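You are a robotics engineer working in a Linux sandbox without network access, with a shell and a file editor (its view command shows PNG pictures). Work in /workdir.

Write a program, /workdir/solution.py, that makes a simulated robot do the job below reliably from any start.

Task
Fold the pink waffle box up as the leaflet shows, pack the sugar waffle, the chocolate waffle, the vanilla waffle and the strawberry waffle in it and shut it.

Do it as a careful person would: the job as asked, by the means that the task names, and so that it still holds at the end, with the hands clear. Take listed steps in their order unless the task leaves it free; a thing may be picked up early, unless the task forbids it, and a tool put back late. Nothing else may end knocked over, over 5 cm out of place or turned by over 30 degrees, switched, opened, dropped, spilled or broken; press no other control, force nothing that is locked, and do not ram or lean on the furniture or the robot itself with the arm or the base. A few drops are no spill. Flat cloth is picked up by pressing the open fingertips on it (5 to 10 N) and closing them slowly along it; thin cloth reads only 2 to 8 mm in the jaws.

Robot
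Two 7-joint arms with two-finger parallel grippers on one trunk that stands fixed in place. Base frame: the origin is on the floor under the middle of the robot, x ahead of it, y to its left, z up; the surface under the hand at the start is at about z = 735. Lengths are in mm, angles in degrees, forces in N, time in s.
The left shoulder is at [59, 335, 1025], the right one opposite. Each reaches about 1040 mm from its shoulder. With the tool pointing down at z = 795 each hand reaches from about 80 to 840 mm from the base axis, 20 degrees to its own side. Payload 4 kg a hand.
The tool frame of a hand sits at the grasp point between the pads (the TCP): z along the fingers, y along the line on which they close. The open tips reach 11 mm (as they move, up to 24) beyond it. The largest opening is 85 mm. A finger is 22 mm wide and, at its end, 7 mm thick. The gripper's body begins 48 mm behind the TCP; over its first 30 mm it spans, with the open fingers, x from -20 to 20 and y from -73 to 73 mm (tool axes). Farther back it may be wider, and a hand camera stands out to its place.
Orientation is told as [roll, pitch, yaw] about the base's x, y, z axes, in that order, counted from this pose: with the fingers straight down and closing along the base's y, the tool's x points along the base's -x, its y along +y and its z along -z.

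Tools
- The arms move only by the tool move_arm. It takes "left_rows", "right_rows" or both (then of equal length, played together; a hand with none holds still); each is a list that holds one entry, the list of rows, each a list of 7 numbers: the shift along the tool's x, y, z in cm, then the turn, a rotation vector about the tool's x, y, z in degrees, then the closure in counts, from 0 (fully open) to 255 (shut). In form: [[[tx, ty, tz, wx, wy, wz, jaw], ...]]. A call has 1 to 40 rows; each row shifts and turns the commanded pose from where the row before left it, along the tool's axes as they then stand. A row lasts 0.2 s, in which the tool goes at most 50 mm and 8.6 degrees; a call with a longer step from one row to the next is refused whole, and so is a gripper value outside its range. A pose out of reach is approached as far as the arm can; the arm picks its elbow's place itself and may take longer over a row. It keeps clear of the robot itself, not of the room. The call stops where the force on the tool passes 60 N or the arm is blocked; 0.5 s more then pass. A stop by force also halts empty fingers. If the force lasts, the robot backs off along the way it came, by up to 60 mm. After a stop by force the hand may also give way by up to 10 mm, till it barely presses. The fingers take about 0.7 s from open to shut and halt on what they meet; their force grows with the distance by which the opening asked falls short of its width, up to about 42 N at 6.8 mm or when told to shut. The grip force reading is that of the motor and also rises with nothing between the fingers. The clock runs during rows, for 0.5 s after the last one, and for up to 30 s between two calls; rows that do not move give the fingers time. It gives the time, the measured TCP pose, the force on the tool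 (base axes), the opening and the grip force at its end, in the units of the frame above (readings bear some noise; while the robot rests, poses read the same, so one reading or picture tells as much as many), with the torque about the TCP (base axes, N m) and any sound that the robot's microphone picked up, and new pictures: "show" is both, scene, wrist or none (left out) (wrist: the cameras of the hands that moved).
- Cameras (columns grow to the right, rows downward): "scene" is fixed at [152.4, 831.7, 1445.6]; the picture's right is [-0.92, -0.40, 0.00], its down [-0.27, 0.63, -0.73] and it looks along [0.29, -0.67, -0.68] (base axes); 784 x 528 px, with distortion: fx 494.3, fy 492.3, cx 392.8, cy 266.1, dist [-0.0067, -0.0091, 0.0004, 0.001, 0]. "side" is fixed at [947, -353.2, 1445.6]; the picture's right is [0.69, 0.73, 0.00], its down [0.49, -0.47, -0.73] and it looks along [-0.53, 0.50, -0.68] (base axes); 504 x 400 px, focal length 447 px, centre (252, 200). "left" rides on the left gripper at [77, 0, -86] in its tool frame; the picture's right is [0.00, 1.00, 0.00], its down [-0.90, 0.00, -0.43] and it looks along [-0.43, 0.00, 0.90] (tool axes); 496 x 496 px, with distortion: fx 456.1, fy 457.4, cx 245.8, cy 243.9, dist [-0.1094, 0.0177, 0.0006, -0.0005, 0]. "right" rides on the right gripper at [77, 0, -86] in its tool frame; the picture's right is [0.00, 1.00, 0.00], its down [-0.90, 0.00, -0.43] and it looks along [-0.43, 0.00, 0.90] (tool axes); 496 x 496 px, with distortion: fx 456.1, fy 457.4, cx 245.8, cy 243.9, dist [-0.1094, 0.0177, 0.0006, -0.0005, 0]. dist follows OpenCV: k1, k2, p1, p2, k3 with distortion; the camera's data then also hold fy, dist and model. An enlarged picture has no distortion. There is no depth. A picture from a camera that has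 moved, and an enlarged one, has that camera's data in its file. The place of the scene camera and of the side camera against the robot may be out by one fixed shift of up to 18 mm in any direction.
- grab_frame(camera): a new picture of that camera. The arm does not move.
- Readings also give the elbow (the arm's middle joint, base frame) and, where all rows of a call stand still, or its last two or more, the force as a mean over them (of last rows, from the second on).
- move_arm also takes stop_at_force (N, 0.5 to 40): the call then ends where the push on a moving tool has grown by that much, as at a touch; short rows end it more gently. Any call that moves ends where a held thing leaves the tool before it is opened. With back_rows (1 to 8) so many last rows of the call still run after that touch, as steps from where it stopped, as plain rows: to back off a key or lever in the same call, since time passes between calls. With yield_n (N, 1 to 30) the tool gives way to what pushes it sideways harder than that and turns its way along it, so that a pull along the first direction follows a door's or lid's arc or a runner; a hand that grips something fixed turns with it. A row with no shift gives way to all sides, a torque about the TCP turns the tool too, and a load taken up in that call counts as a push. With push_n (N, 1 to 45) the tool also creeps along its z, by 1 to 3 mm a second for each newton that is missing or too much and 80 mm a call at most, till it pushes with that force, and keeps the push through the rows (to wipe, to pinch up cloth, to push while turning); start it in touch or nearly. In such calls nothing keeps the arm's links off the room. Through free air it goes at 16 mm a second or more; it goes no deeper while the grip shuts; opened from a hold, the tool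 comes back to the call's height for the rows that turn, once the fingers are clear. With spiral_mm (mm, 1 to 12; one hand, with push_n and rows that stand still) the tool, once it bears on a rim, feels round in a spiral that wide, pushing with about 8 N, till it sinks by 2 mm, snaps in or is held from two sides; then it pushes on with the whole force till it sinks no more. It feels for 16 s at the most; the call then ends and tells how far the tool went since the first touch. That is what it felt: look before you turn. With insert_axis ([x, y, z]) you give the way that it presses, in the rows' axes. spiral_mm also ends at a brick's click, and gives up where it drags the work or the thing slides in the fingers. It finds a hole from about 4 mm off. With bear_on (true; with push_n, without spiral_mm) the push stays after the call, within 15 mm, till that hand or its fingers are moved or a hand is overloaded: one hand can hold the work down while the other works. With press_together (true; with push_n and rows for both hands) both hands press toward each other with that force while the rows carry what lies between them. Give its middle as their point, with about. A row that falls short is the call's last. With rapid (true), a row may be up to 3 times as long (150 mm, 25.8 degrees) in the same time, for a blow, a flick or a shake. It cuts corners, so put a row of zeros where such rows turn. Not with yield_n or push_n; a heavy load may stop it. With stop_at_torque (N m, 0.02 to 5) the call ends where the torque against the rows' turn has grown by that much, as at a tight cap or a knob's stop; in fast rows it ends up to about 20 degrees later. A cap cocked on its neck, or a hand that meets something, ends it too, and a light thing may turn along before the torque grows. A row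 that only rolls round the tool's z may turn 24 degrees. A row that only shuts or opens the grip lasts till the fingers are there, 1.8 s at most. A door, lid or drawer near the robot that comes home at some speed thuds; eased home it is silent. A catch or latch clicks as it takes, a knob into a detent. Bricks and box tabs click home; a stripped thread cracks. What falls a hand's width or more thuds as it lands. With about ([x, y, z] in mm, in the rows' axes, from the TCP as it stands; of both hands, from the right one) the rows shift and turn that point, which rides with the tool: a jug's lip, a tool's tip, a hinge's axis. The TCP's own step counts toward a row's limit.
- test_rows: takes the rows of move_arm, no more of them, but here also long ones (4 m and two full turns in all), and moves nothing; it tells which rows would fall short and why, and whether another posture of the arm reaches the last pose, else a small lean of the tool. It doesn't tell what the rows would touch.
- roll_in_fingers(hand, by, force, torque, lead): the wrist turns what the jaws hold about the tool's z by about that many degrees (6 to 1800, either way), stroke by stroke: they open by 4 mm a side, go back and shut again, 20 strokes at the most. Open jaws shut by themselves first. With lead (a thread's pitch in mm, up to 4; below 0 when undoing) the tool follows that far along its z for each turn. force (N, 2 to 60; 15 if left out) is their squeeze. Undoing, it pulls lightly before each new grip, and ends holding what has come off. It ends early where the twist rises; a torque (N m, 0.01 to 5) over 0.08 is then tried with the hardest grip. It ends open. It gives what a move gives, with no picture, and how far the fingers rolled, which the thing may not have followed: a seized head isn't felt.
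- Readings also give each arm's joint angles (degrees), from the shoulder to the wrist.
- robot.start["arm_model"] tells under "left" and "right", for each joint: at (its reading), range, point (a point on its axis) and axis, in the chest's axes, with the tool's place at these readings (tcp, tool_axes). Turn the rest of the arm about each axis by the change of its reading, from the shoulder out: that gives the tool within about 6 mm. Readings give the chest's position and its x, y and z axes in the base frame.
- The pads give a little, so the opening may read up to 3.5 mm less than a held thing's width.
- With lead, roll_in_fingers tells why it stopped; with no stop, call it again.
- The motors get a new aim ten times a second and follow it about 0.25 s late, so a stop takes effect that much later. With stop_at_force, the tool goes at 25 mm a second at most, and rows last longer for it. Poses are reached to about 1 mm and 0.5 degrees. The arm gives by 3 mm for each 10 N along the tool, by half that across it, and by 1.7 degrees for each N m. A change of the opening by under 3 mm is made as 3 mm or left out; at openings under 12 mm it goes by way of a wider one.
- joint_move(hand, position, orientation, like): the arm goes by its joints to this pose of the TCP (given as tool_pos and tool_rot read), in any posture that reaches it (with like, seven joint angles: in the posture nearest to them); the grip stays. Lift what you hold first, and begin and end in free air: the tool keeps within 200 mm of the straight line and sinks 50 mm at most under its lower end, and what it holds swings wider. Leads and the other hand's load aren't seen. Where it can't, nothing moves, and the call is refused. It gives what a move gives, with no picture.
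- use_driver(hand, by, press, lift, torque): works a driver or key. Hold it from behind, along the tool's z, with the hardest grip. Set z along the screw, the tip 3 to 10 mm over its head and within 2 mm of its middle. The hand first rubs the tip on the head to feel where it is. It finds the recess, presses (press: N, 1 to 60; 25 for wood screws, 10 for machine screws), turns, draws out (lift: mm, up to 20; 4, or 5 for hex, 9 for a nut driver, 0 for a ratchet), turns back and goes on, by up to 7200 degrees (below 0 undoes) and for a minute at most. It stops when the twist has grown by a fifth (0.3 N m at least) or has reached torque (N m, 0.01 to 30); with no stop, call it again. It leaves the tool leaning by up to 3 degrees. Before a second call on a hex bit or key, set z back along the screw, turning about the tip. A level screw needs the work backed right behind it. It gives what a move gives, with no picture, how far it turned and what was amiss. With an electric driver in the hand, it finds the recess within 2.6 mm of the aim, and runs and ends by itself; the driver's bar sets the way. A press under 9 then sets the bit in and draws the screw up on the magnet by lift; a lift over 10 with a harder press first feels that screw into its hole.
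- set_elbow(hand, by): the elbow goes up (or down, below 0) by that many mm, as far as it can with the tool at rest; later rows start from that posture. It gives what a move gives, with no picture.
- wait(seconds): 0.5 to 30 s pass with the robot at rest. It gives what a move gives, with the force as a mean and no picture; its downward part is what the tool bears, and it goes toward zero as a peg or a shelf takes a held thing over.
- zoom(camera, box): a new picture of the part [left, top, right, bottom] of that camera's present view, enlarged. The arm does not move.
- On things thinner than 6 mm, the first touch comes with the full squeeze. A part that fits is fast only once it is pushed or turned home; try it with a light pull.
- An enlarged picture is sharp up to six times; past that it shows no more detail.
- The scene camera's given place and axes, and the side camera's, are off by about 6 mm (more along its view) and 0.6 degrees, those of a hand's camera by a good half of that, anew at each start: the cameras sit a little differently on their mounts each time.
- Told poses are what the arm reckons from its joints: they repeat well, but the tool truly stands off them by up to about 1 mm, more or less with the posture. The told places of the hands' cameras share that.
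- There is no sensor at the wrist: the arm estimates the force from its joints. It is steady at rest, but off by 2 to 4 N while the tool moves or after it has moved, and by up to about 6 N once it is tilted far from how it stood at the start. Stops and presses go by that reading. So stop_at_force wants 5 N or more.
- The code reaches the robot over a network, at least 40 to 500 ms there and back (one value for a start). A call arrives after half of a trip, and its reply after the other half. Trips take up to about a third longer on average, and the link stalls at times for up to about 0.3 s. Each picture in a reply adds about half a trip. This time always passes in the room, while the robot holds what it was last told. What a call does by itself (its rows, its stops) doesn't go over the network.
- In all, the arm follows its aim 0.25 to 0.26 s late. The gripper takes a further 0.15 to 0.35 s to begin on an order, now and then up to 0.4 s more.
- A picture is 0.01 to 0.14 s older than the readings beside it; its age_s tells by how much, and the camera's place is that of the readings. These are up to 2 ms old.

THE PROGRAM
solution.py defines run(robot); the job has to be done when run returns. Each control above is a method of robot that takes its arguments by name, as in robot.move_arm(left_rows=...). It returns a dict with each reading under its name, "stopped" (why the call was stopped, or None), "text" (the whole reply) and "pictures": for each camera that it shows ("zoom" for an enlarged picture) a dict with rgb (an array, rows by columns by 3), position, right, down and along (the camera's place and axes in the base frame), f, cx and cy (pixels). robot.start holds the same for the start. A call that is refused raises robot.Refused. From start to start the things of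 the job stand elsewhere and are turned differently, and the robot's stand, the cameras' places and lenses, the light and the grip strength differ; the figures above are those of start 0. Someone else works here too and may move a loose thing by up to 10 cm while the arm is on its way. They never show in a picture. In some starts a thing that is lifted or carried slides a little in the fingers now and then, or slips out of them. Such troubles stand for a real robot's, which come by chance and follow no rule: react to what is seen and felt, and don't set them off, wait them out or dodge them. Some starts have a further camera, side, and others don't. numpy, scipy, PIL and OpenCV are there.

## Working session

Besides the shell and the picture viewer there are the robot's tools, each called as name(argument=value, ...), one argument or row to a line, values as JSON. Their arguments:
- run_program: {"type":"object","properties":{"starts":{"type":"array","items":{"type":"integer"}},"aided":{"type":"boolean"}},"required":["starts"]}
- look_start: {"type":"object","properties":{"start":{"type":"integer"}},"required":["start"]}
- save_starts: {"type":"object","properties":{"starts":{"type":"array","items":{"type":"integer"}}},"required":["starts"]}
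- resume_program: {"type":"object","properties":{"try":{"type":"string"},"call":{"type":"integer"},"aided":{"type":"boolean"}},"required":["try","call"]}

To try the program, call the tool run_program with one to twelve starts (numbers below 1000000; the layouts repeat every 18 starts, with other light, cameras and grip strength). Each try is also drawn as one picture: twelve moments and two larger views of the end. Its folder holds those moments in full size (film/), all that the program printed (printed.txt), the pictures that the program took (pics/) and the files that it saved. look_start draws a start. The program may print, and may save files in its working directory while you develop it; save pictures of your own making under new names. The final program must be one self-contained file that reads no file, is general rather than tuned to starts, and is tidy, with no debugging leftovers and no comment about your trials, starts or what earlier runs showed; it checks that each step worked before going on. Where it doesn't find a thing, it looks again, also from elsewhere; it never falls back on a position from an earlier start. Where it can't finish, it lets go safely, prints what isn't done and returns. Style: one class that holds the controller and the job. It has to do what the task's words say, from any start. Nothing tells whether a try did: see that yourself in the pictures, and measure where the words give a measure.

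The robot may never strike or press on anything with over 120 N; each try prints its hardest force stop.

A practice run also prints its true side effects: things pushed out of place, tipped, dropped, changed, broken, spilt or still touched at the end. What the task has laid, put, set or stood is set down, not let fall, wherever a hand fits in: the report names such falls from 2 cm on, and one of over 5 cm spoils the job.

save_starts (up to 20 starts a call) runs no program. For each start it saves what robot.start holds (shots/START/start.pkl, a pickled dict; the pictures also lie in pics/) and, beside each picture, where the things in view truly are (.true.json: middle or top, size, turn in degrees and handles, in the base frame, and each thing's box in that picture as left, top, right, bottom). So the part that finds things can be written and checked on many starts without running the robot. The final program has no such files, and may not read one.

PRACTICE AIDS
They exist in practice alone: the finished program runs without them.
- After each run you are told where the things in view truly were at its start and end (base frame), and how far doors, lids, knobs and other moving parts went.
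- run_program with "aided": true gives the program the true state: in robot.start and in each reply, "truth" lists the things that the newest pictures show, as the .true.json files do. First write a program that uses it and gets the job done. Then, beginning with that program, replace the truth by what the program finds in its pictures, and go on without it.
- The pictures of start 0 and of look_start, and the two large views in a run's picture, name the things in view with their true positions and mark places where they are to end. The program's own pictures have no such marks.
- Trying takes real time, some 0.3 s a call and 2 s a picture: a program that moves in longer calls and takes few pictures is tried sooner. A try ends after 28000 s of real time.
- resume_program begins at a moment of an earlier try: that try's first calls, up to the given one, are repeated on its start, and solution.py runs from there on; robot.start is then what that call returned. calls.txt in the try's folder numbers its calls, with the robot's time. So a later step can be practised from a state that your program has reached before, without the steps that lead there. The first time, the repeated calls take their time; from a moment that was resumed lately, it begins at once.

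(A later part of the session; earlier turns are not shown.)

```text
truly, parts that move: pink waffle box right side turns from 90 (shut) to 0 (open) degrees: 0 at the start, 0 to 139.9 on the way, 89.6 at the end; pink waffle box right front ear turns from 90 (shut) to 0 (open) degrees: -0 at the start, -8.5 to 145.5 on the way, 89.6 at the end; pink waffle box front wall turns from 90 (shut) to 0 (open) degrees: -0 at the start, -0 to 90.9 on the way, 89.5 at the end; pink waffle box wall top turns from 90 (shut) to 0 (open) degrees: -0 at the start, -0 to 98.2 on the way, 82.9 at the end; pink waffle box right back ear turns from 90 (shut) to 0 (open) degrees: 0 at the start, -8.5 to 148 on the way, 89.4 at the end; pink waffle box inner wall turns from 90 (shut) to 0 (open) degrees: -0 at the start, -0 to 108.5 on the way, 96.1 at the end; pink waffle box back wall turns from 90 (shut) to 0 (open) degrees: -0 at the start, -0.2 to 90.5 on the way, 87.6 at the end; pink waffle box left side turns from 90 (shut) to 0 (open) degrees: 0 at the start, 0 to 138.7 on the way, 89.5 at the end
The box is folded, packed and shut.

start 1011: the program ran to its end; ended at 712 s after 477 calls; force stops 0; side effects: none; picture: runs/045_start1011/film.png
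truly, at the start (base frame, mm): pink waffle box middle [447.0, 351.0, 736.0], turned 9.0 degrees; sugar waffle middle [344.0, -9.0, 749.0], turned 174.0 degrees; pink waffle box inside top [447.0, 352.0, 737.0], turned 9.0 degrees; chocolate waffle middle [333.0, -84.0, 749.0], turned 169.0 degrees; vanilla waffle middle [457.0, -24.0, 749.0], turned 171.0 degrees; strawberry waffle middle [446.0, -100.0, 749.0], turned 175.0 degrees; pink waffle box right side middle [576.0, 371.0, 736.0], turned to 0.0 degrees (shut 90.0, open 0.0); waffle tray middle [395.0, -54.0, 741.0], turned 82.0 degrees; pink waffle box back wall middle [430.0, 460.0, 736.0], turned to -0.0 degrees (shut 90.0, open 0.0); pink waffle box right back ear middle [559.0, 479.0, 736.0], turned to 0.0 degrees (shut 90.0, open 0.0); pink waffle box front wall middle [464.0, 242.0, 736.0], turned to -0.0 degrees (shut 90.0, open 0.0); pink waffle box right front ear middle [593.0, 260.0, 736.0], turned to -0.0 degrees (shut 90.0, open 0.0); pink waffle box wall top middle [468.0, 215.0, 736.0], turned to -0.0 degrees (shut 90.0, open 0.0); pink waffle box inner wall middle [472.0, 189.0, 736.0], turned to -0.0 degrees (shut 90.0, open 0.0); pink waffle box left side middle [318.0, 331.0, 736.0], turned to 0.0 degrees (shut 90.0, open 0.0); waffle box leaflet middle [792.0, 296.0, 868.0], turned -91.0 degrees
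truly, at the end (base frame, mm): pink waffle box middle [477.0, 154.0, 736.0], turned 1.0 degrees; pink waffle box inside top [477.0, 155.0, 737.0], turned 1.0 degrees; pink waffle box wall top middle [479.0, 71.0, 785.0], turned to 84.0 degrees (shut 90.0, open 0.0); pink waffle box front wall middle [479.0, 68.0, 761.0], turned to 89.4 degrees (shut 90.0, open 0.0); pink waffle box inner wall middle [479.0, 74.0, 762.0], turned to 95.1 degrees (shut 90.0, open 0.0); pink waffle box lid flap middle [479.0, 78.0, 758.0], turned to 85.1 degrees (shut 90.0, open 0.0); pink waffle box lid middle [477.0, 160.0, 782.0], turned to 94.7 degrees (shut 90.0, open 0.0); pink waffle box right lid wing middle [580.0, 159.0, 762.0], turned to 88.9 degrees (shut 90.0, open 0.0); pink waffle box left lid wing middle [375.0, 156.0, 762.0], turned to 90.3 degrees (shut 90.0, open 0.0); pink waffle box right side middle [584.0, 156.0, 761.0], turned to 89.7 degrees (shut 90.0, open 0.0); waffle tray middle [395.0, -54.0, 741.0], turned 82.0 degrees; pink waffle box left side middle [371.0, 152.0, 761.0], turned to 89.6 degrees (shut 90.0, open 0.0); pink waffle box back wall middle [476.0, 240.0, 761.0], turned to 87.6 degrees (shut 90.0, open 0.0); waffle box leaflet middle [792.0, 296.0, 868.0], turned -91.0 degrees
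truly, parts that move: pink waffle box right side turns from 90 (shut) to 0 (open) degrees: 0 at the start, 0 to 138.7 on the way, 89.7 at the end; pink waffle box back wall turns from 90 (shut) to 0 (open) degrees: -0 at the start, -0.2 to 90.5 on the way, 87.6 at the end; pink waffle box right back ear turns from 90 (shut) to 0 (open) degrees: 0 at the start, -6 to 151.3 on the way, 89.4 at the end; pink waffle box front wall turns from 90 (shut) to 0 (open) degrees: -0 at the start, -0 to 89.9 on the way, 89.4 at the end; pink waffle box right front ear turns from 90 (shut) to 0 (open) degrees: -0 at the start, -6 to 145.3 on the way, 89.6 at the end; pink waffle box wall top turns from 90 (shut) to 0 (open) degrees: -0 at the start, -0 to 98.4 on the way, 84 at the end; pink waffle box inner wall turns from 90 (shut) to 0 (open) degrees: -0 at the start, -0 to 108.1 on the way, 95.1 at the end; pink waffle box left side turns from 90 (shut) to 0 (open) degrees: 0 at the start, 0 to 140.5 on the way, 89.6 at the end
The box is folded, packed and shut.

start 1012: the program ran to its end; ended at 778 s after 431 calls; force stops 0; side effects: none; picture: runs/045_start1012/film.png
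truly, at the start (base frame, mm): pink waffle box middle [415.0, 73.0, 736.0], turned -7.0 degrees; sugar waffle middle [476.0, -308.0, 749.0], turned 18.0 degrees; pink waffle box inside top [416.0, 74.0, 737.0], turned -7.0 degrees; chocolate waffle middle [455.0, -235.0, 749.0], turned 13.0 degrees; vanilla waffle middle [367.0, -339.0, 749.0], turned 15.0 degrees; strawberry waffle middle [346.0, -266.0, 749.0], turned 19.0 degrees; waffle box leaflet middle [733.0, 135.0, 868.0], turned -93.0 degrees; pink waffle box right side middle [545.0, 57.0, 736.0], turned to 0.0 degrees (shut 90.0, open 0.0); pink waffle box right front ear middle [531.0, -54.0, 736.0], turned to -0.0 degrees (shut 90.0, open 0.0); pink waffle box right back ear middle [558.0, 166.0, 736.0], turned to 0.0 degrees (shut 90.0, open 0.0); pink waffle box front wall middle [402.0, -36.0, 736.0], turned to -0.0 degrees (shut 90.0, open 0.0); pink waffle box wall top middle [399.0, -63.0, 736.0], turned to -0.0 degrees (shut 90.0, open 0.0); pink waffle box inner wall middle [395.0, -90.0, 736.0], turned to -0.0 degrees (shut 90.0, open 0.0); pink waffle box back wall middle [429.0, 182.0, 736.0], turned to -0.0 degrees (shut 90.0, open 0.0); waffle tray middle [411.0, -287.0, 741.0], turned -74.0 degrees; pink waffle box right lid wing middle [562.0, 275.0, 736.0], turned to 0.0 degrees (shut 90.0, open 0.0)
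truly, at the end (base frame, mm): pink waffle box middle [490.0, 51.0, 736.0], turned 0.0 degrees; pink waffle box inside top [490.0, 52.0, 737.0], turned 0.0 degrees; pink waffle box wall top middle [490.0, -32.0, 785.0], turned to 83.7 degrees (shut 90.0, open 0.0); pink waffle box front wall middle [490.0, -35.0, 761.0], turned to 89.4 degrees (shut 90.0, open 0.0); pink waffle box inner wall middle [490.0, -29.0, 762.0], turned to 95.4 degrees (shut 90.0, open 0.0); pink waffle box lid flap middle [490.0, -25.0, 759.0], turned to 85.5 degrees (shut 90.0, open 0.0); pink waffle box lid middle [490.0, 57.0, 782.0], turned to 94.3 degrees (shut 90.0, open 0.0); pink waffle box left lid wing middle [389.0, 55.0, 763.0], turned to 91.2 degrees (shut 90.0, open 0.0); pink waffle box right lid wing middle [593.0, 53.0, 763.0], turned to 89.4 degrees (shut 90.0, open 0.0); pink waffle box left side middle [384.0, 51.0, 761.0], turned to 89.5 degrees (shut 90.0, open 0.0); pink waffle box right side middle [597.0, 50.0, 761.0], turned to 89.8 degrees (shut 90.0, open 0.0); pink waffle box back wall middle [491.0, 137.0, 761.0], turned to 87.6 degrees (shut 90.0, open 0.0); pink waffle box right back ear middle [571.0, 133.0, 760.0], turned to 89.4 degrees (shut 90.0, open 0.0); waffle box leaflet middle [733.0, 135.0, 868.0], turned -93.0 degrees; waffle tray middle [411.0, -287.0, 741.0], turned -74.0 degrees
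truly, parts that move: pink waffle box right side turns from 90 (shut) to 0 (open) degrees: 0 at the start, 0 to 139.3 on the way, 89.8 at the end; pink waffle box right front ear turns from 90 (shut) to 0 (open) degrees: -0 at the start, -7.3 to 146.2 on the way, 89.6 at the end; pink waffle box right back ear turns from 90 (shut) to 0 (open) degrees: 0 at the start, -7.3 to 147.9 on the way, 89.4 at the end; pink waffle box front wall turns from 90 (shut) to 0 (open) degrees: -0 at the start, -0 to 90.8 on the way, 89.4 at the end; pink waffle box wall top turns from 90 (shut) to 0 (open) degrees: -0 at the start, -0 to 99.2 on the way, 83.7 at the end; pink waffle box inner wall turns from 90 (shut) to 0 (open) degrees: -0 at the start, -0 to 108.1 on the way, 95.4 at the end; pink waffle box back wall turns from 90 (shut) to 0 (open) degrees: -0 at the start, -0.2 to 90.5 on the way, 87.6 at the end; pink waffle box right lid wing turns from 90 (shut) to 0 (open) degrees: 0 at the start, 0 to 152 on the way, 89.4 at the end
The box is folded, packed and shut.

start 1013: the program ran to its end; ended at 705 s after 458 calls; force stops 0; side effects: waffle strawberry was dropped, not set down; strawberry waffle was let fall 5 cm into its place; picture: runs/045_start1013/film.png
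truly, at the start (base frame, mm): pink waffle box middle [349.0, 253.0, 736.0], turned -7.0 degrees; sugar waffle middle [437.0, -159.0, 749.0], turned 56.0 degrees; pink waffle box inside top [350.0, 255.0, 737.0], turned -7.0 degrees; chocolate waffle middle [376.0, -114.0, 749.0], turned 51.0 degrees; vanilla waffle middle [369.0, -251.0, 749.0], turned 53.0 degrees; strawberry waffle middle [308.0, -206.0, 749.0], turned 57.0 degrees; pink waffle box right side middle [479.0, 237.0, 736.0], turned to 0.0 degrees (shut 90.0, open 0.0); waffle tray middle [372.0, -182.0, 741.0], turned -36.0 degrees; pink waffle box right front ear middle [465.0, 126.0, 736.0], turned to -0.0 degrees (shut 90.0, open 0.0); pink waffle box right back ear middle [492.0, 345.0, 736.0], turned to 0.0 degrees (shut 90.0, open 0.0); waffle box leaflet middle [739.0, 102.0, 868.0], turned -87.0 degrees; pink waffle box front wall middle [335.0, 144.0, 736.0], turned to -0.0 degrees (shut 90.0, open 0.0); pink waffle box back wall middle [363.0, 362.0, 736.0], turned to -0.0 degrees (shut 90.0, open 0.0); pink waffle box wall top middle [332.0, 117.0, 736.0], turned to -0.0 degrees (shut 90.0, open 0.0); pink waffle box inner wall middle [329.0, 91.0, 736.0], turned to -0.0 degrees (shut 90.0, open 0.0); pink waffle box right lid wing middle [497.0, 455.0, 736.0], turned to 0.0 degrees (shut 90.0, open 0.0)
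truly, at the end (base frame, mm): pink waffle box inside top [490.0, 87.0, 737.0], turned 0.0 degrees; pink waffle box wall top middle [491.0, 3.0, 785.0], turned to 83.9 degrees (shut 90.0, open 0.0); pink waffle box front wall middle [491.0, 0.0, 761.0], turned to 89.4 degrees (shut 90.0, open 0.0); pink waffle box inner wall middle [491.0, 6.0, 762.0], turned to 95.2 degrees (shut 90.0, open 0.0); pink waffle box lid flap middle [491.0, 10.0, 758.0], turned to 85.1 degrees (shut 90.0, open 0.0); pink waffle box lid middle [490.0, 92.0, 782.0], turned to 94.7 degrees (shut 90.0, open 0.0); pink waffle box left lid wing middle [388.0, 89.0, 762.0], turned to 90.1 degrees (shut 90.0, open 0.0); pink waffle box right lid wing middle [593.0, 90.0, 762.0], turned to 89.4 degrees (shut 90.0, open 0.0); pink waffle box left side middle [384.0, 85.0, 761.0], turned to 89.6 degrees (shut 90.0, open 0.0); pink waffle box right side middle [597.0, 86.0, 761.0], turned to 89.7 degrees (shut 90.0, open 0.0); pink waffle box back wall middle [490.0, 172.0, 761.0], turned to 87.6 degrees (shut 90.0, open 0.0); waffle tray middle [372.0, -182.0, 741.0], turned -36.0 degrees; waffle box leaflet middle [739.0, 102.0, 868.0], turned -87.0 degrees
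truly, parts that move: pink waffle box right side turns from 90 (shut) to 0 (open) degrees: 0 at the start, 0 to 138.6 on the way, 89.7 at the end; pink waffle box right front ear turns from 90 (shut) to 0 (open) degrees: -0 at the start, -5.9 to 145.8 on the way, 89.6 at the end; pink waffle box right back ear turns from 90 (shut) to 0 (open) degrees: 0 at the start, -5.8 to 148.9 on the way, 89.4 at the end; pink waffle box front wall turns from 90 (shut) to 0 (open) degrees: -0 at the start, -0 to 90.5 on the way, 89.4 at the end; pink waffle box back wall turns from 90 (shut) to 0 (open) degrees: -0 at the start, -0.1 to 90.5 on the way, 87.6 at the end; pink waffle box wall top turns from 90 (shut) to 0 (open) degrees: -0 at the start, -0 to 99.5 on the way, 83.9 at the end; pink waffle box inner wall turns from 90 (shut) to 0 (open) degrees: -0 at the start, -0 to 108.4 on the way, 95.2 at the end; pink waffle box right lid wing turns from 90 (shut) to 0 (open) degrees: 0 at the start, 0 to 152.5 on the way, 89.4 at the end
Trying again: the waffle is not where it should be.
Trying again: the right hand did not get to its place.
The box is folded, packed and shut.

start 1014: the program ran to its end; ended at 769 s after 457 calls; force stops 0; side effects: none; picture: runs/045_start1014/film.png
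truly, at the start (base frame, mm): pink waffle box middle [450.0, 194.0, 736.0], turned -23.0 degrees; sugar waffle middle [549.0, -71.0, 749.0], turned 112.0 degrees; pink waffle box inside top [450.0, 195.0, 737.0], turned -23.0 degrees; chocolate waffle middle [478.0, -97.0, 749.0], turned 107.0 degrees; vanilla waffle middle [589.0, -178.0, 749.0], turned 109.0 degrees; strawberry waffle middle [518.0, -204.0, 749.0], turned 113.0 degrees; waffle tray middle [534.0, -138.0, 741.0], turned 20.0 degrees; pink waffle box right side middle [570.0, 143.0, 736.0], turned to 0.0 degrees (shut 90.0, open 0.0); pink waffle box back wall middle [493.0, 295.0, 736.0], turned to -0.0 degrees (shut 90.0, open 0.0); pink waffle box right back ear middle [613.0, 243.0, 736.0], turned to 0.0 degrees (shut 90.0, open 0.0); pink waffle box front wall middle [407.0, 93.0, 736.0], turned to -0.0 degrees (shut 90.0, open 0.0); pink waffle box right front ear middle [526.0, 40.0, 736.0], turned to -0.0 degrees (shut 90.0, open 0.0); pink waffle box wall top middle [396.0, 68.0, 736.0], turned to -0.0 degrees (shut 90.0, open 0.0); pink waffle box left side middle [330.0, 245.0, 736.0], turned to 0.0 degrees (shut 90.0, open 0.0); pink waffle box lid middle [534.0, 392.0, 736.0], turned to 0.0 degrees (shut 90.0, open 0.0); pink waffle box left back ear middle [373.0, 345.0, 736.0], turned to 0.0 degrees (shut 90.0, open 0.0)
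truly, at the end (base frame, mm): pink waffle box middle [478.0, 123.0, 736.0], turned -3.0 degrees; pink waffle box inside top [478.0, 124.0, 737.0], turned -3.0 degrees; pink waffle box wall top middle [474.0, 40.0, 785.0], turned to 83.9 degrees (shut 90.0, open 0.0); pink waffle box front wall middle [473.0, 37.0, 761.0], turned to 89.4 degrees (shut 90.0, open 0.0); pink waffle box inner wall middle [474.0, 43.0, 762.0], turned to 95.2 degrees (shut 90.0, open 0.0); pink waffle box lid flap middle [474.0, 47.0, 758.0], turned to 85.1 degrees (shut 90.0, open 0.0); pink waffle box lid middle [478.0, 129.0, 782.0], turned to 94.7 degrees (shut 90.0, open 0.0); pink waffle box right lid wing middle [581.0, 121.0, 762.0], turned to 89.1 degrees (shut 90.0, open 0.0); pink waffle box left lid wing middle [376.0, 132.0, 762.0], turned to 89.4 degrees (shut 90.0, open 0.0); pink waffle box right side middle [584.0, 117.0, 761.0], turned to 89.6 degrees (shut 90.0, open 0.0); pink waffle box left side middle [372.0, 128.0, 761.0], turned to 89.6 degrees (shut 90.0, open 0.0); pink waffle box back wall middle [483.0, 209.0, 761.0], turned to 87.6 degrees (shut 90.0, open 0.0); waffle tray middle [534.0, -138.0, 741.0], turned 20.0 degrees; waffle box leaflet middle [830.0, 238.0, 868.0], turned -94.0 degrees
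truly, parts that move: pink waffle box right side turns from 90 (shut) to 0 (open) degrees: 0 at the start, 0 to 139.4 on the way, 89.6 at the end; pink waffle box back wall turns from 90 (shut) to 0 (open) degrees: -0 at the start, -0.1 to 90.5 on the way, 87.6 at the end; pink waffle box right back ear turns from 90 (shut) to 0 (open) degrees: 0 at the start, -7.5 to 148.3 on the way, 89.4 at the end; pink waffle box front wall turns from 90 (shut) to 0 (open) degrees: -0 at the start, -0 to 89.9 on the way, 89.4 at the end; pink waffle box right front ear turns from 90 (shut) to 0 (open) degrees: -0 at the start, -7.5 to 145.6 on the way, 89.6 at the end; pink waffle box wall top turns from 90 (shut) to 0 (open) degrees: -0 at the start, -0 to 99.1 on the way, 83.9 at the end; pink waffle box left side turns from 90 (shut) to 0 (open) degrees: 0 at the start, 0 to 140.5 on the way, 89.6 at the end; pink waffle box lid turns from 90 (shut) to 0 (open) degrees: 0 at the start, -0.4 to 94.7 on the way, 94.7 at the end
Trying again: the strawberry waffle has slipped.
The box is folded, packed and shut.

start 1015: the program ran to its end; ended at 923 s after 540 calls; force stops 0; side effects: none; picture: runs/045_start1015/film.png
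truly, at the start (base frame, mm): pink waffle box middle [417.0, 228.0, 736.0], turned 9.0 degrees; sugar waffle middle [411.0, -136.0, 749.0], turned 164.0 degrees; pink waffle box inside top [417.0, 229.0, 737.0], turned 9.0 degrees; chocolate waffle middle [388.0, -208.0, 749.0], turned 159.0 degrees; vanilla waffle middle [520.0, -170.0, 749.0], turned 161.0 degrees; strawberry waffle middle [497.0, -242.0, 749.0], turned 165.0 degrees; waffle tray middle [454.0, -189.0, 741.0], turned 72.0 degrees; pink waffle box front wall middle [434.0, 119.0, 736.0], turned to -0.0 degrees (shut 90.0, open 0.0); pink waffle box wall top middle [438.0, 92.0, 736.0], turned to -0.0 degrees (shut 90.0, open 0.0); pink waffle box inner wall middle [442.0, 66.0, 736.0], turned to -0.0 degrees (shut 90.0, open 0.0); pink waffle box left side middle [288.0, 208.0, 736.0], turned to 0.0 degrees (shut 90.0, open 0.0); pink waffle box right side middle [546.0, 247.0, 736.0], turned to 0.0 degrees (shut 90.0, open 0.0); pink waffle box left front ear middle [305.0, 97.0, 736.0], turned to -0.0 degrees (shut 90.0, open 0.0); pink waffle box back wall middle [400.0, 336.0, 736.0], turned to -0.0 degrees (shut 90.0, open 0.0); pink waffle box right front ear middle [563.0, 137.0, 736.0], turned to -0.0 degrees (shut 90.0, open 0.0); pink waffle box left back ear middle [272.0, 316.0, 736.0], turned to 0.0 degrees (shut 90.0, open 0.0)
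truly, at the end (base frame, mm): pink waffle box middle [482.0, 34.0, 736.0], turned 0.0 degrees; pink waffle box inside top [482.0, 36.0, 737.0], turned 0.0 degrees; pink waffle box wall top middle [482.0, -49.0, 785.0], turned to 84.1 degrees (shut 90.0, open 0.0); pink waffle box front wall middle [482.0, -52.0, 761.0], turned to 89.4 degrees (shut 90.0, open 0.0); pink waffle box inner wall middle [482.0, -46.0, 762.0], turned to 95.0 degrees (shut 90.0, open 0.0); pink waffle box lid flap middle [482.0, -42.0, 758.0], turned to 85.1 degrees (shut 90.0, open 0.0); pink waffle box lid middle [482.0, 40.0, 782.0], turned to 94.7 degrees (shut 90.0, open 0.0); waffle tray middle [454.0, -189.0, 741.0], turned 72.0 degrees; pink waffle box right lid wing middle [584.0, 38.0, 762.0], turned to 89.5 degrees (shut 90.0, open 0.0); pink waffle box left lid wing middle [380.0, 37.0, 762.0], turned to 90.3 degrees (shut 90.0, open 0.0); pink waffle box right side middle [588.0, 35.0, 761.0], turned to 89.7 degrees (shut 90.0, open 0.0); pink waffle box left side middle [375.0, 34.0, 761.0], turned to 89.6 degrees (shut 90.0, open 0.0); pink waffle box back wall middle [481.0, 121.0, 761.0], turned to 87.6 degrees (shut 90.0, open 0.0); waffle box leaflet middle [794.0, 197.0, 868.0], turned -77.0 degrees
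truly, parts that move: pink waffle box front wall turns from 90 (shut) to 0 (open) degrees: -0 at the start, -0 to 90.7 on the way, 89.4 at the end; pink waffle box wall top turns from 90 (shut) to 0 (open) degrees: -0 at the start, -0 to 99.3 on the way, 84.1 at the end; pink waffle box inner wall turns from 90 (shut) to 0 (open) degrees: -0 at the start, -0 to 107.5 on the way, 95 at the end; pink waffle box left side turns from 90 (shut) to 0 (open) degrees: 0 at the start, 0 to 140.4 on the way, 89.6 at the end; pink waffle box right side turns from 90 (shut) to 0 (open) degrees: 0 at the start, 0 to 139.7 on the way, 89.7 at the end; pink waffle box left front ear turns from 90 (shut) to 0 (open) degrees: -0 at the start, -9.4 to 146.4 on the way, 89.6 at the end; pink waffle box back wall turns from 90 (shut) to 0 (open) degrees: -0 at the start, -0.1 to 90.5 on the way, 87.6 at the end; pink waffle box right front ear turns from 90 (shut) to 0 (open) degrees: -0 at the start, -8 to 145.8 on the way, 89.6 at the end
Giving up: the lid would not fold. Not done: lid.

start 1016: the program ran to its end; ended at 673 s after 455 calls; force stops 0; side effects: none; picture: runs/045_start1016/film.png
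truly, at the start (base frame, mm): pink waffle box middle [407.0, 234.0, 736.0], turned -18.0 degrees; sugar waffle middle [494.0, -220.0, 749.0], turned -43.0 degrees; pink waffle box inside top [408.0, 236.0, 737.0], turned -18.0 degrees; chocolate waffle middle [548.0, -166.0, 749.0], turned -48.0 degrees; vanilla waffle middle [413.0, -140.0, 749.0], turned -46.0 degrees; strawberry waffle middle [467.0, -85.0, 749.0], turned -42.0 degrees; pink waffle box right side middle [531.0, 193.0, 736.0], turned to 0.0 degrees (shut 90.0, open 0.0); pink waffle box right front ear middle [496.0, 87.0, 736.0], turned to -0.0 degrees (shut 90.0, open 0.0); waffle tray middle [481.0, -153.0, 741.0], turned -135.0 degrees; pink waffle box front wall middle [373.0, 130.0, 736.0], turned to -0.0 degrees (shut 90.0, open 0.0); pink waffle box right back ear middle [565.0, 297.0, 736.0], turned to 0.0 degrees (shut 90.0, open 0.0); pink waffle box wall top middle [364.0, 104.0, 736.0], turned to -0.0 degrees (shut 90.0, open 0.0); pink waffle box inner wall middle [356.0, 79.0, 736.0], turned to -0.0 degrees (shut 90.0, open 0.0); waffle box leaflet middle [787.0, 79.0, 868.0], turned -96.0 degrees; pink waffle box back wall middle [442.0, 339.0, 736.0], turned to -0.0 degrees (shut 90.0, open 0.0); pink waffle box right lid wing middle [591.0, 404.0, 736.0], turned to 0.0 degrees (shut 90.0, open 0.0)
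truly, at the end (base frame, mm): pink waffle box middle [481.0, 108.0, 736.0], turned -3.0 degrees; pink waffle box inside top [481.0, 109.0, 737.0], turned -3.0 degrees; pink waffle box wall top middle [476.0, 25.0, 785.0], turned to 83.8 degrees (shut 90.0, open 0.0); pink waffle box front wall middle [476.0, 22.0, 761.0], turned to 89.4 degrees (shut 90.0, open 0.0); pink waffle box inner wall middle [476.0, 28.0, 762.0], turned to 95.3 degrees (shut 90.0, open 0.0); pink waffle box lid flap middle [476.0, 32.0, 758.0], turned to 85.1 degrees (shut 90.0, open 0.0); pink waffle box lid middle [481.0, 114.0, 782.0], turned to 94.7 degrees (shut 90.0, open 0.0); pink waffle box right lid wing middle [584.0, 105.0, 762.0], turned to 88.6 degrees (shut 90.0, open 0.0); pink waffle box left lid wing middle [379.0, 117.0, 762.0], turned to 90.0 degrees (shut 90.0, open 0.0); pink waffle box right side middle [587.0, 101.0, 761.0], turned to 89.6 degrees (shut 90.0, open 0.0); pink waffle box left side middle [375.0, 114.0, 761.0], turned to 89.6 degrees (shut 90.0, open 0.0); pink waffle box back wall middle [486.0, 194.0, 761.0], turned to 87.6 degrees (shut 90.0, open 0.0); waffle tray middle [481.0, -153.0, 741.0], turned -135.0 degrees; waffle box leaflet middle [787.0, 79.0, 868.0], turned -96.0 degrees
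truly, parts that move: pink waffle box right side turns from 90 (shut) to 0 (open) degrees: 0 at the start, 0 to 139.3 on the way, 89.6 at the end; pink waffle box right front ear turns from 90 (shut) to 0 (open) degrees: -0 at the start, -7.3 to 145.7 on the way, 89.6 at the end; pink waffle box front wall turns from 90 (shut) to 0 (open) degrees: -0 at the start, -0 to 90.4 on the way, 89.4 at the end; pink waffle box right back ear turns from 90 (shut) to 0 (open) degrees: 0 at the start, -7.2 to 148.1 on the way, 89.4 at the end; pink waffle box wall top turns from 90 (shut) to 0 (open) degrees: -0 at the start, -0 to 99 on the way, 83.8 at the end; pink waffle box inner wall turns from 90 (shut) to 0 (open) degrees: -0 at the start, -0 to 108.4 on the way, 95.3 at the end; pink waffle box back wall turns from 90 (shut) to 0 (open) degrees: -0 at the start, -0.2 to 90.5 on the way, 87.6 at the end; pink waffle box right lid wing turns from 90 (shut) to 0 (open) degrees: 0 at the start, 0 to 151 on the way, 88.6 at the end
Trying again: the vanilla waffle has slipped.
The box is folded, packed and shut.

start 1017: the program ran to its end; ended at 793 s after 519 calls; force stops 0; side effects: none; picture: runs/045_start1017/film.png
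truly, at the start (base frame, mm): pink waffle box middle [389.0, 276.0, 736.0], turned -5.0 degrees; sugar waffle middle [453.0, -195.0, 749.0], turned -25.0 degrees; pink waffle box inside top [389.0, 277.0, 737.0], turned -5.0 degrees; chocolate waffle middle [487.0, -127.0, 749.0], turned -30.0 degrees; vanilla waffle middle [351.0, -143.0, 749.0], turned -28.0 degrees; strawberry waffle middle [385.0, -75.0, 749.0], turned -24.0 degrees; waffle tray middle [419.0, -135.0, 741.0], turned -117.0 degrees; pink waffle box right side middle [519.0, 264.0, 736.0], turned to 0.0 degrees (shut 90.0, open 0.0); pink waffle box right front ear middle [509.0, 152.0, 736.0], turned to -0.0 degrees (shut 90.0, open 0.0); waffle box leaflet middle [737.0, 289.0, 868.0], turned -95.0 degrees; pink waffle box right back ear middle [529.0, 373.0, 736.0], turned to 0.0 degrees (shut 90.0, open 0.0); pink waffle box front wall middle [379.0, 166.0, 736.0], turned to -0.0 degrees (shut 90.0, open 0.0); pink waffle box back wall middle [400.0, 385.0, 736.0], turned to -0.0 degrees (shut 90.0, open 0.0); pink waffle box wall top middle [376.0, 139.0, 736.0], turned to -0.0 degrees (shut 90.0, open 0.0); pink waffle box inner wall middle [374.0, 113.0, 736.0], turned to -0.0 degrees (shut 90.0, open 0.0); pink waffle box left side middle [259.0, 288.0, 736.0], turned to 0.0 degrees (shut 90.0, open 0.0)
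truly, at the end (base frame, mm): pink waffle box middle [494.0, 100.0, 736.0], turned -1.0 degrees; pink waffle box inside top [494.0, 101.0, 737.0], turned -1.0 degrees; pink waffle box wall top middle [492.0, 17.0, 785.0], turned to 82.3 degrees (shut 90.0, open 0.0); pink waffle box front wall middle [492.0, 14.0, 761.0], turned to 89.5 degrees (shut 90.0, open 0.0); pink waffle box inner wall middle [492.0, 20.0, 762.0], turned to 96.8 degrees (shut 90.0, open 0.0); pink waffle box lid flap middle [492.0, 24.0, 758.0], turned to 85.1 degrees (shut 90.0, open 0.0); pink waffle box lid middle [494.0, 106.0, 782.0], turned to 94.7 degrees (shut 90.0, open 0.0); pink waffle box left lid wing middle [392.0, 105.0, 762.0], turned to 90.3 degrees (shut 90.0, open 0.0); pink waffle box left side middle [387.0, 102.0, 761.0], turned to 89.6 degrees (shut 90.0, open 0.0); pink waffle box right lid wing middle [596.0, 101.0, 762.0], turned to 90.9 degrees (shut 90.0, open 0.0); pink waffle box right side middle [600.0, 98.0, 761.0], turned to 89.9 degrees (shut 90.0, open 0.0); pink waffle box back wall middle [495.0, 186.0, 761.0], turned to 87.6 degrees (shut 90.0, open 0.0); waffle tray middle [419.0, -135.0, 741.0], turned -117.0 degrees; waffle box leaflet middle [737.0, 289.0, 868.0], turned -95.0 degrees
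truly, parts that move: pink waffle box right side turns from 90 (shut) to 0 (open) degrees: 0 at the start, 0 to 139.3 on the way, 89.9 at the end; pink waffle box right front ear turns from 90 (shut) to 0 (open) degrees: -0 at the start, -7.2 to 145.4 on the way, 89.6 at the end; pink waffle box right back ear turns from 90 (shut) to 0 (open) degrees: 0 at the start, -7.1 to 148.2 on the way, 89.4 at the end; pink waffle box front wall turns from 90 (shut) to 0 (open) degrees: -0 at the start, -0 to 90.3 on the way, 89.5 at the end; pink waffle box back wall turns from 90 (shut) to 0 (open) degrees: -0 at the start, -0.3 to 90.5 on the way, 87.6 at the end; pink waffle box wall top turns from 90 (shut) to 0 (open) degrees: -0 at the start, -0 to 98.6 on the way, 82.3 at the end; pink waffle box inner wall turns from 90 (shut) to 0 (open) degrees: -0 at the start, -0 to 107.9 on the way, 96.8 at the end; pink waffle box left side turns from 90 (shut) to 0 (open) degrees: 0 at the start, 0 to 138.9 on the way, 89.6 at the end
Trying again: the fingers get no hold of the waffle.
The box is folded, packed and shut.

start 1021: the program ran to its end; ended at 636 s after 429 calls; force stops 0; side effects: none; picture: runs/045_start1021/film.png
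truly, at the start (base frame, mm): pink waffle box middle [428.0, 208.0, 736.0], turned 12.0 degrees; sugar waffle middle [447.0, -195.0, 749.0], turned -66.0 degrees; pink waffle box inside top [428.0, 209.0, 737.0], turned 12.0 degrees; chocolate waffle middle [517.0, -167.0, 749.0], turned -71.0 degrees; vanilla waffle middle [405.0, -89.0, 749.0], turned -69.0 degrees; strawberry waffle middle [475.0, -61.0, 749.0], turned -65.0 degrees; pink waffle box right side middle [556.0, 235.0, 736.0], turned to 0.0 degrees (shut 90.0, open 0.0); waffle tray middle [461.0, -128.0, 741.0], turned -158.0 degrees; pink waffle box right back ear middle [533.0, 342.0, 736.0], turned to 0.0 degrees (shut 90.0, open 0.0); pink waffle box back wall middle [406.0, 316.0, 736.0], turned to -0.0 degrees (shut 90.0, open 0.0); pink waffle box right front ear middle [579.0, 125.0, 736.0], turned to -0.0 degrees (shut 90.0, open 0.0); pink waffle box front wall middle [451.0, 100.0, 736.0], turned to -0.0 degrees (shut 90.0, open 0.0); pink waffle box wall top middle [457.0, 74.0, 736.0], turned to -0.0 degrees (shut 90.0, open 0.0); pink waffle box inner wall middle [462.0, 48.0, 736.0], turned to -0.0 degrees (shut 90.0, open 0.0); pink waffle box left side middle [301.0, 181.0, 736.0], turned to 0.0 degrees (shut 90.0, open 0.0); pink waffle box right lid wing middle [502.0, 447.0, 736.0], turned to 0.0 degrees (shut 90.0, open 0.0)
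truly, at the end (base frame, mm): pink waffle box inside top [478.0, 126.0, 737.0], turned -3.0 degrees; pink waffle box wall top middle [474.0, 42.0, 785.0], turned to 83.5 degrees (shut 90.0, open 0.0); pink waffle box front wall middle [474.0, 39.0, 761.0], turned to 89.4 degrees (shut 90.0, open 0.0); pink waffle box inner wall middle [474.0, 45.0, 762.0], turned to 95.6 degrees (shut 90.0, open 0.0); pink waffle box lid flap middle [474.0, 49.0, 759.0], turned to 85.5 degrees (shut 90.0, open 0.0); pink waffle box lid middle [478.0, 131.0, 782.0], turned to 94.3 degrees (shut 90.0, open 0.0); pink waffle box left lid wing middle [376.0, 133.0, 763.0], turned to 90.6 degrees (shut 90.0, open 0.0); pink waffle box right lid wing middle [580.0, 123.0, 763.0], turned to 89.9 degrees (shut 90.0, open 0.0); pink waffle box left side middle [372.0, 130.0, 761.0], turned to 89.5 degrees (shut 90.0, open 0.0); pink waffle box right side middle [584.0, 119.0, 761.0], turned to 89.7 degrees (shut 90.0, open 0.0); pink waffle box back wall middle [482.0, 211.0, 761.0], turned to 87.6 degrees (shut 90.0, open 0.0); waffle tray middle [461.0, -128.0, 741.0], turned -158.0 degrees; waffle box leaflet middle [786.0, 79.0, 868.0], turned -86.0 degrees
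truly, parts that move: pink waffle box right side turns from 90 (shut) to 0 (open) degrees: 0 at the start, 0 to 139 on the way, 89.7 at the end; pink waffle box right back ear turns from 90 (shut) to 0 (open) degrees: 0 at the start, -6.5 to 149 on the way, 89.4 at the end; pink waffle box back wall turns from 90 (shut) to 0 (open) degrees: -0 at the start, -0.2 to 90.5 on the way, 87.6 at the end; pink waffle box right front ear turns from 90 (shut) to 0 (open) degrees: -0 at the start, -6.6 to 145.9 on the way, 89.6 at the end; pink waffle box front wall turns from 90 (shut) to 0 (open) degrees: -0 at the start, -0 to 90.5 on the way, 89.4 at the end; pink waffle box wall top turns from 90 (shut) to 0 (open) degrees: -0 at the start, -0 to 94.6 on the way, 83.5 at the end; pink waffle box inner wall turns from 90 (shut) to 0 (open) degrees: -0 at the start, -0 to 108.1 on the way, 95.6 at the end; pink waffle box left side turns from 90 (shut) to 0 (open) degrees: 0 at the start, 0 to 140.7 on the way, 89.5 at the end
The box is folded, packed and shut.

start 1025: the program ran to its end; ended at 898 s after 443 calls; force stops 0; side effects: none; picture: runs/045_start1025/film.png
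truly, at the start (base frame, mm): pink waffle box middle [367.0, 151.0, 736.0], turned -17.0 degrees; sugar waffle middle [413.0, -273.0, 749.0], turned -31.0 degrees; pink waffle box inside top [367.0, 153.0, 737.0], turned -17.0 degrees; chocolate waffle middle [455.0, -210.0, 749.0], turned -36.0 degrees; vanilla waffle middle [318.0, -211.0, 749.0], turned -34.0 degrees; strawberry waffle middle [360.0, -147.0, 749.0], turned -30.0 degrees; waffle tray middle [387.0, -210.0, 741.0], turned -123.0 degrees; pink waffle box right side middle [492.0, 113.0, 736.0], turned to 0.0 degrees (shut 90.0, open 0.0); pink waffle box right front ear middle [459.0, 6.0, 736.0], turned to -0.0 degrees (shut 90.0, open 0.0); pink waffle box front wall middle [335.0, 46.0, 736.0], turned to -0.0 degrees (shut 90.0, open 0.0); pink waffle box right back ear middle [524.0, 218.0, 736.0], turned to 0.0 degrees (shut 90.0, open 0.0); pink waffle box wall top middle [327.0, 20.0, 736.0], turned to -0.0 degrees (shut 90.0, open 0.0); pink waffle box back wall middle [399.0, 256.0, 736.0], turned to -0.0 degrees (shut 90.0, open 0.0); pink waffle box inner wall middle [319.0, -5.0, 736.0], turned to -0.0 degrees (shut 90.0, open 0.0); waffle box leaflet middle [735.0, 184.0, 868.0], turned -79.0 degrees; pink waffle box left side middle [242.0, 189.0, 736.0], turned to 0.0 degrees (shut 90.0, open 0.0)
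truly, at the end (base frame, mm): pink waffle box middle [466.0, 48.0, 736.0], turned -1.0 degrees; pink waffle box inside top [466.0, 50.0, 737.0], turned -1.0 degrees; pink waffle box wall top middle [465.0, -35.0, 785.0], turned to 83.9 degrees (shut 90.0, open 0.0); pink waffle box front wall middle [465.0, -37.0, 761.0], turned to 89.4 degrees (shut 90.0, open 0.0); pink waffle box inner wall middle [465.0, -31.0, 762.0], turned to 95.2 degrees (shut 90.0, open 0.0); pink waffle box lid flap middle [465.0, -27.0, 758.0], turned to 85.1 degrees (shut 90.0, open 0.0); pink waffle box lid middle [466.0, 55.0, 782.0], turned to 94.7 degrees (shut 90.0, open 0.0); pink waffle box left lid wing middle [364.0, 54.0, 762.0], turned to 88.3 degrees (shut 90.0, open 0.0); pink waffle box left side middle [360.0, 50.0, 761.0], turned to 89.6 degrees (shut 90.0, open 0.0); pink waffle box right lid wing middle [568.0, 51.0, 762.0], turned to 90.5 degrees (shut 90.0, open 0.0); pink waffle box right side middle [572.0, 47.0, 761.0], turned to 90.1 degrees (shut 90.0, open 0.0); pink waffle box back wall middle [467.0, 135.0, 761.0], turned to 87.6 degrees (shut 90.0, open 0.0); waffle tray middle [387.0, -210.0, 741.0], turned -123.0 degrees; waffle box leaflet middle [735.0, 184.0, 868.0], turned -79.0 degrees
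truly, parts that move: pink waffle box right side turns from 90 (shut) to 0 (open) degrees: 0 at the start, 0 to 138.5 on the way, 90.1 at the end; pink waffle box right front ear turns from 90 (shut) to 0 (open) degrees: -0 at the start, -5.6 to 145.8 on the way, 89.6 at the end; pink waffle box front wall turns from 90 (shut) to 0 (open) degrees: -0 at the start, -0 to 90.6 on the way, 89.4 at the end; pink waffle box right back ear turns from 90 (shut) to 0 (open) degrees: 0 at the start, -5.6 to 147.3 on the way, 89.4 at the end; pink waffle box wall top turns from 90 (shut) to 0 (open) degrees: -0 at the start, -0 to 99.8 on the way, 83.9 at the end; pink waffle box back wall turns from 90 (shut) to 0 (open) degrees: -0 at the start, -0.1 to 90.5 on the way, 87.6 at the end; pink waffle box inner wall turns from 90 (shut) to 0 (open) degrees: -0 at the start, -0 to 107.6 on the way, 95.2 at the end; pink waffle box left side turns from 90 (shut) to 0 (open) degrees: 0 at the start, 0 to 139.2 on the way, 89.6 at the end
The box is folded, packed and shut.
```

```bash
cd /workdir; cat runs/045_start1013/calls.txt | sed -n 385,425p | awk '{printf "%s %s %s; ", $1,$2,$4}'; echo; ls runs/045_start1013/pics | grep right.png | tail -12 | tr '\n' ' '; python3 - <<'E'
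import cv2,glob,numpy as np
fs=sorted(glob.glob('/workdir/runs/045_start1013/pics/*_right.png'))[-11:-3]
ims=[cv2.putText(cv2.resize(cv2.imread(f),(400,400)),f[-13:-10],(5,25),0,0.8,(255,255,255),2) for f in fs]
cv2.imwrite('/tmp/a.png',np.vstack([np.hstack(ims[:4]),np.hstack(ims[4:])]))
E
```

```text
385 609.6 grab_frame; 386 612.2 move_arm; 387 612.3 grab_frame; 388 615.2 move_arm; 389 615.3 grab_frame; 390 618.2 move_arm; 391 618.3 grab_frame; 392 619.5 move_arm; 393 619.7 grab_frame; 394 621.5 move_arm; 395 622.7 move_arm; 396 623.9 move_arm; 397 625.1 wait; 398 626.4 move_arm; 399 631.1 move_arm; 400 631.9 move_arm; 401 632.7 move_arm; 402 634.0 move_arm; 403 634.8 move_arm; 404 636.0 move_arm; 405 639.6 move_arm; 406 640.4 joint_move; 407 641.8 joint_move; 408 643.0 move_arm; 409 644.2 move_arm; 410 644.3 grab_frame; 411 644.5 grab_frame; 412 644.6 grab_frame; 413 644.8 grab_frame; 414 647.2 move_arm; 415 647.4 grab_frame; 416 648.9 move_arm; 417 650.5 move_arm; 418 650.7 grab_frame; 419 650.9 grab_frame; 420 651.1 grab_frame; 421 651.3 grab_frame; 422 653.7 move_arm; 423 653.8 grab_frame; 424 654.0 grab_frame; 425 654.1 grab_frame; 
398_right.png 411_right.png 415_right.png 417_right.png 419_right.png 421_right.png 440_right.png 444_right.png 448_right.png 453_right.png 460_right.png 486_right.png 
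```

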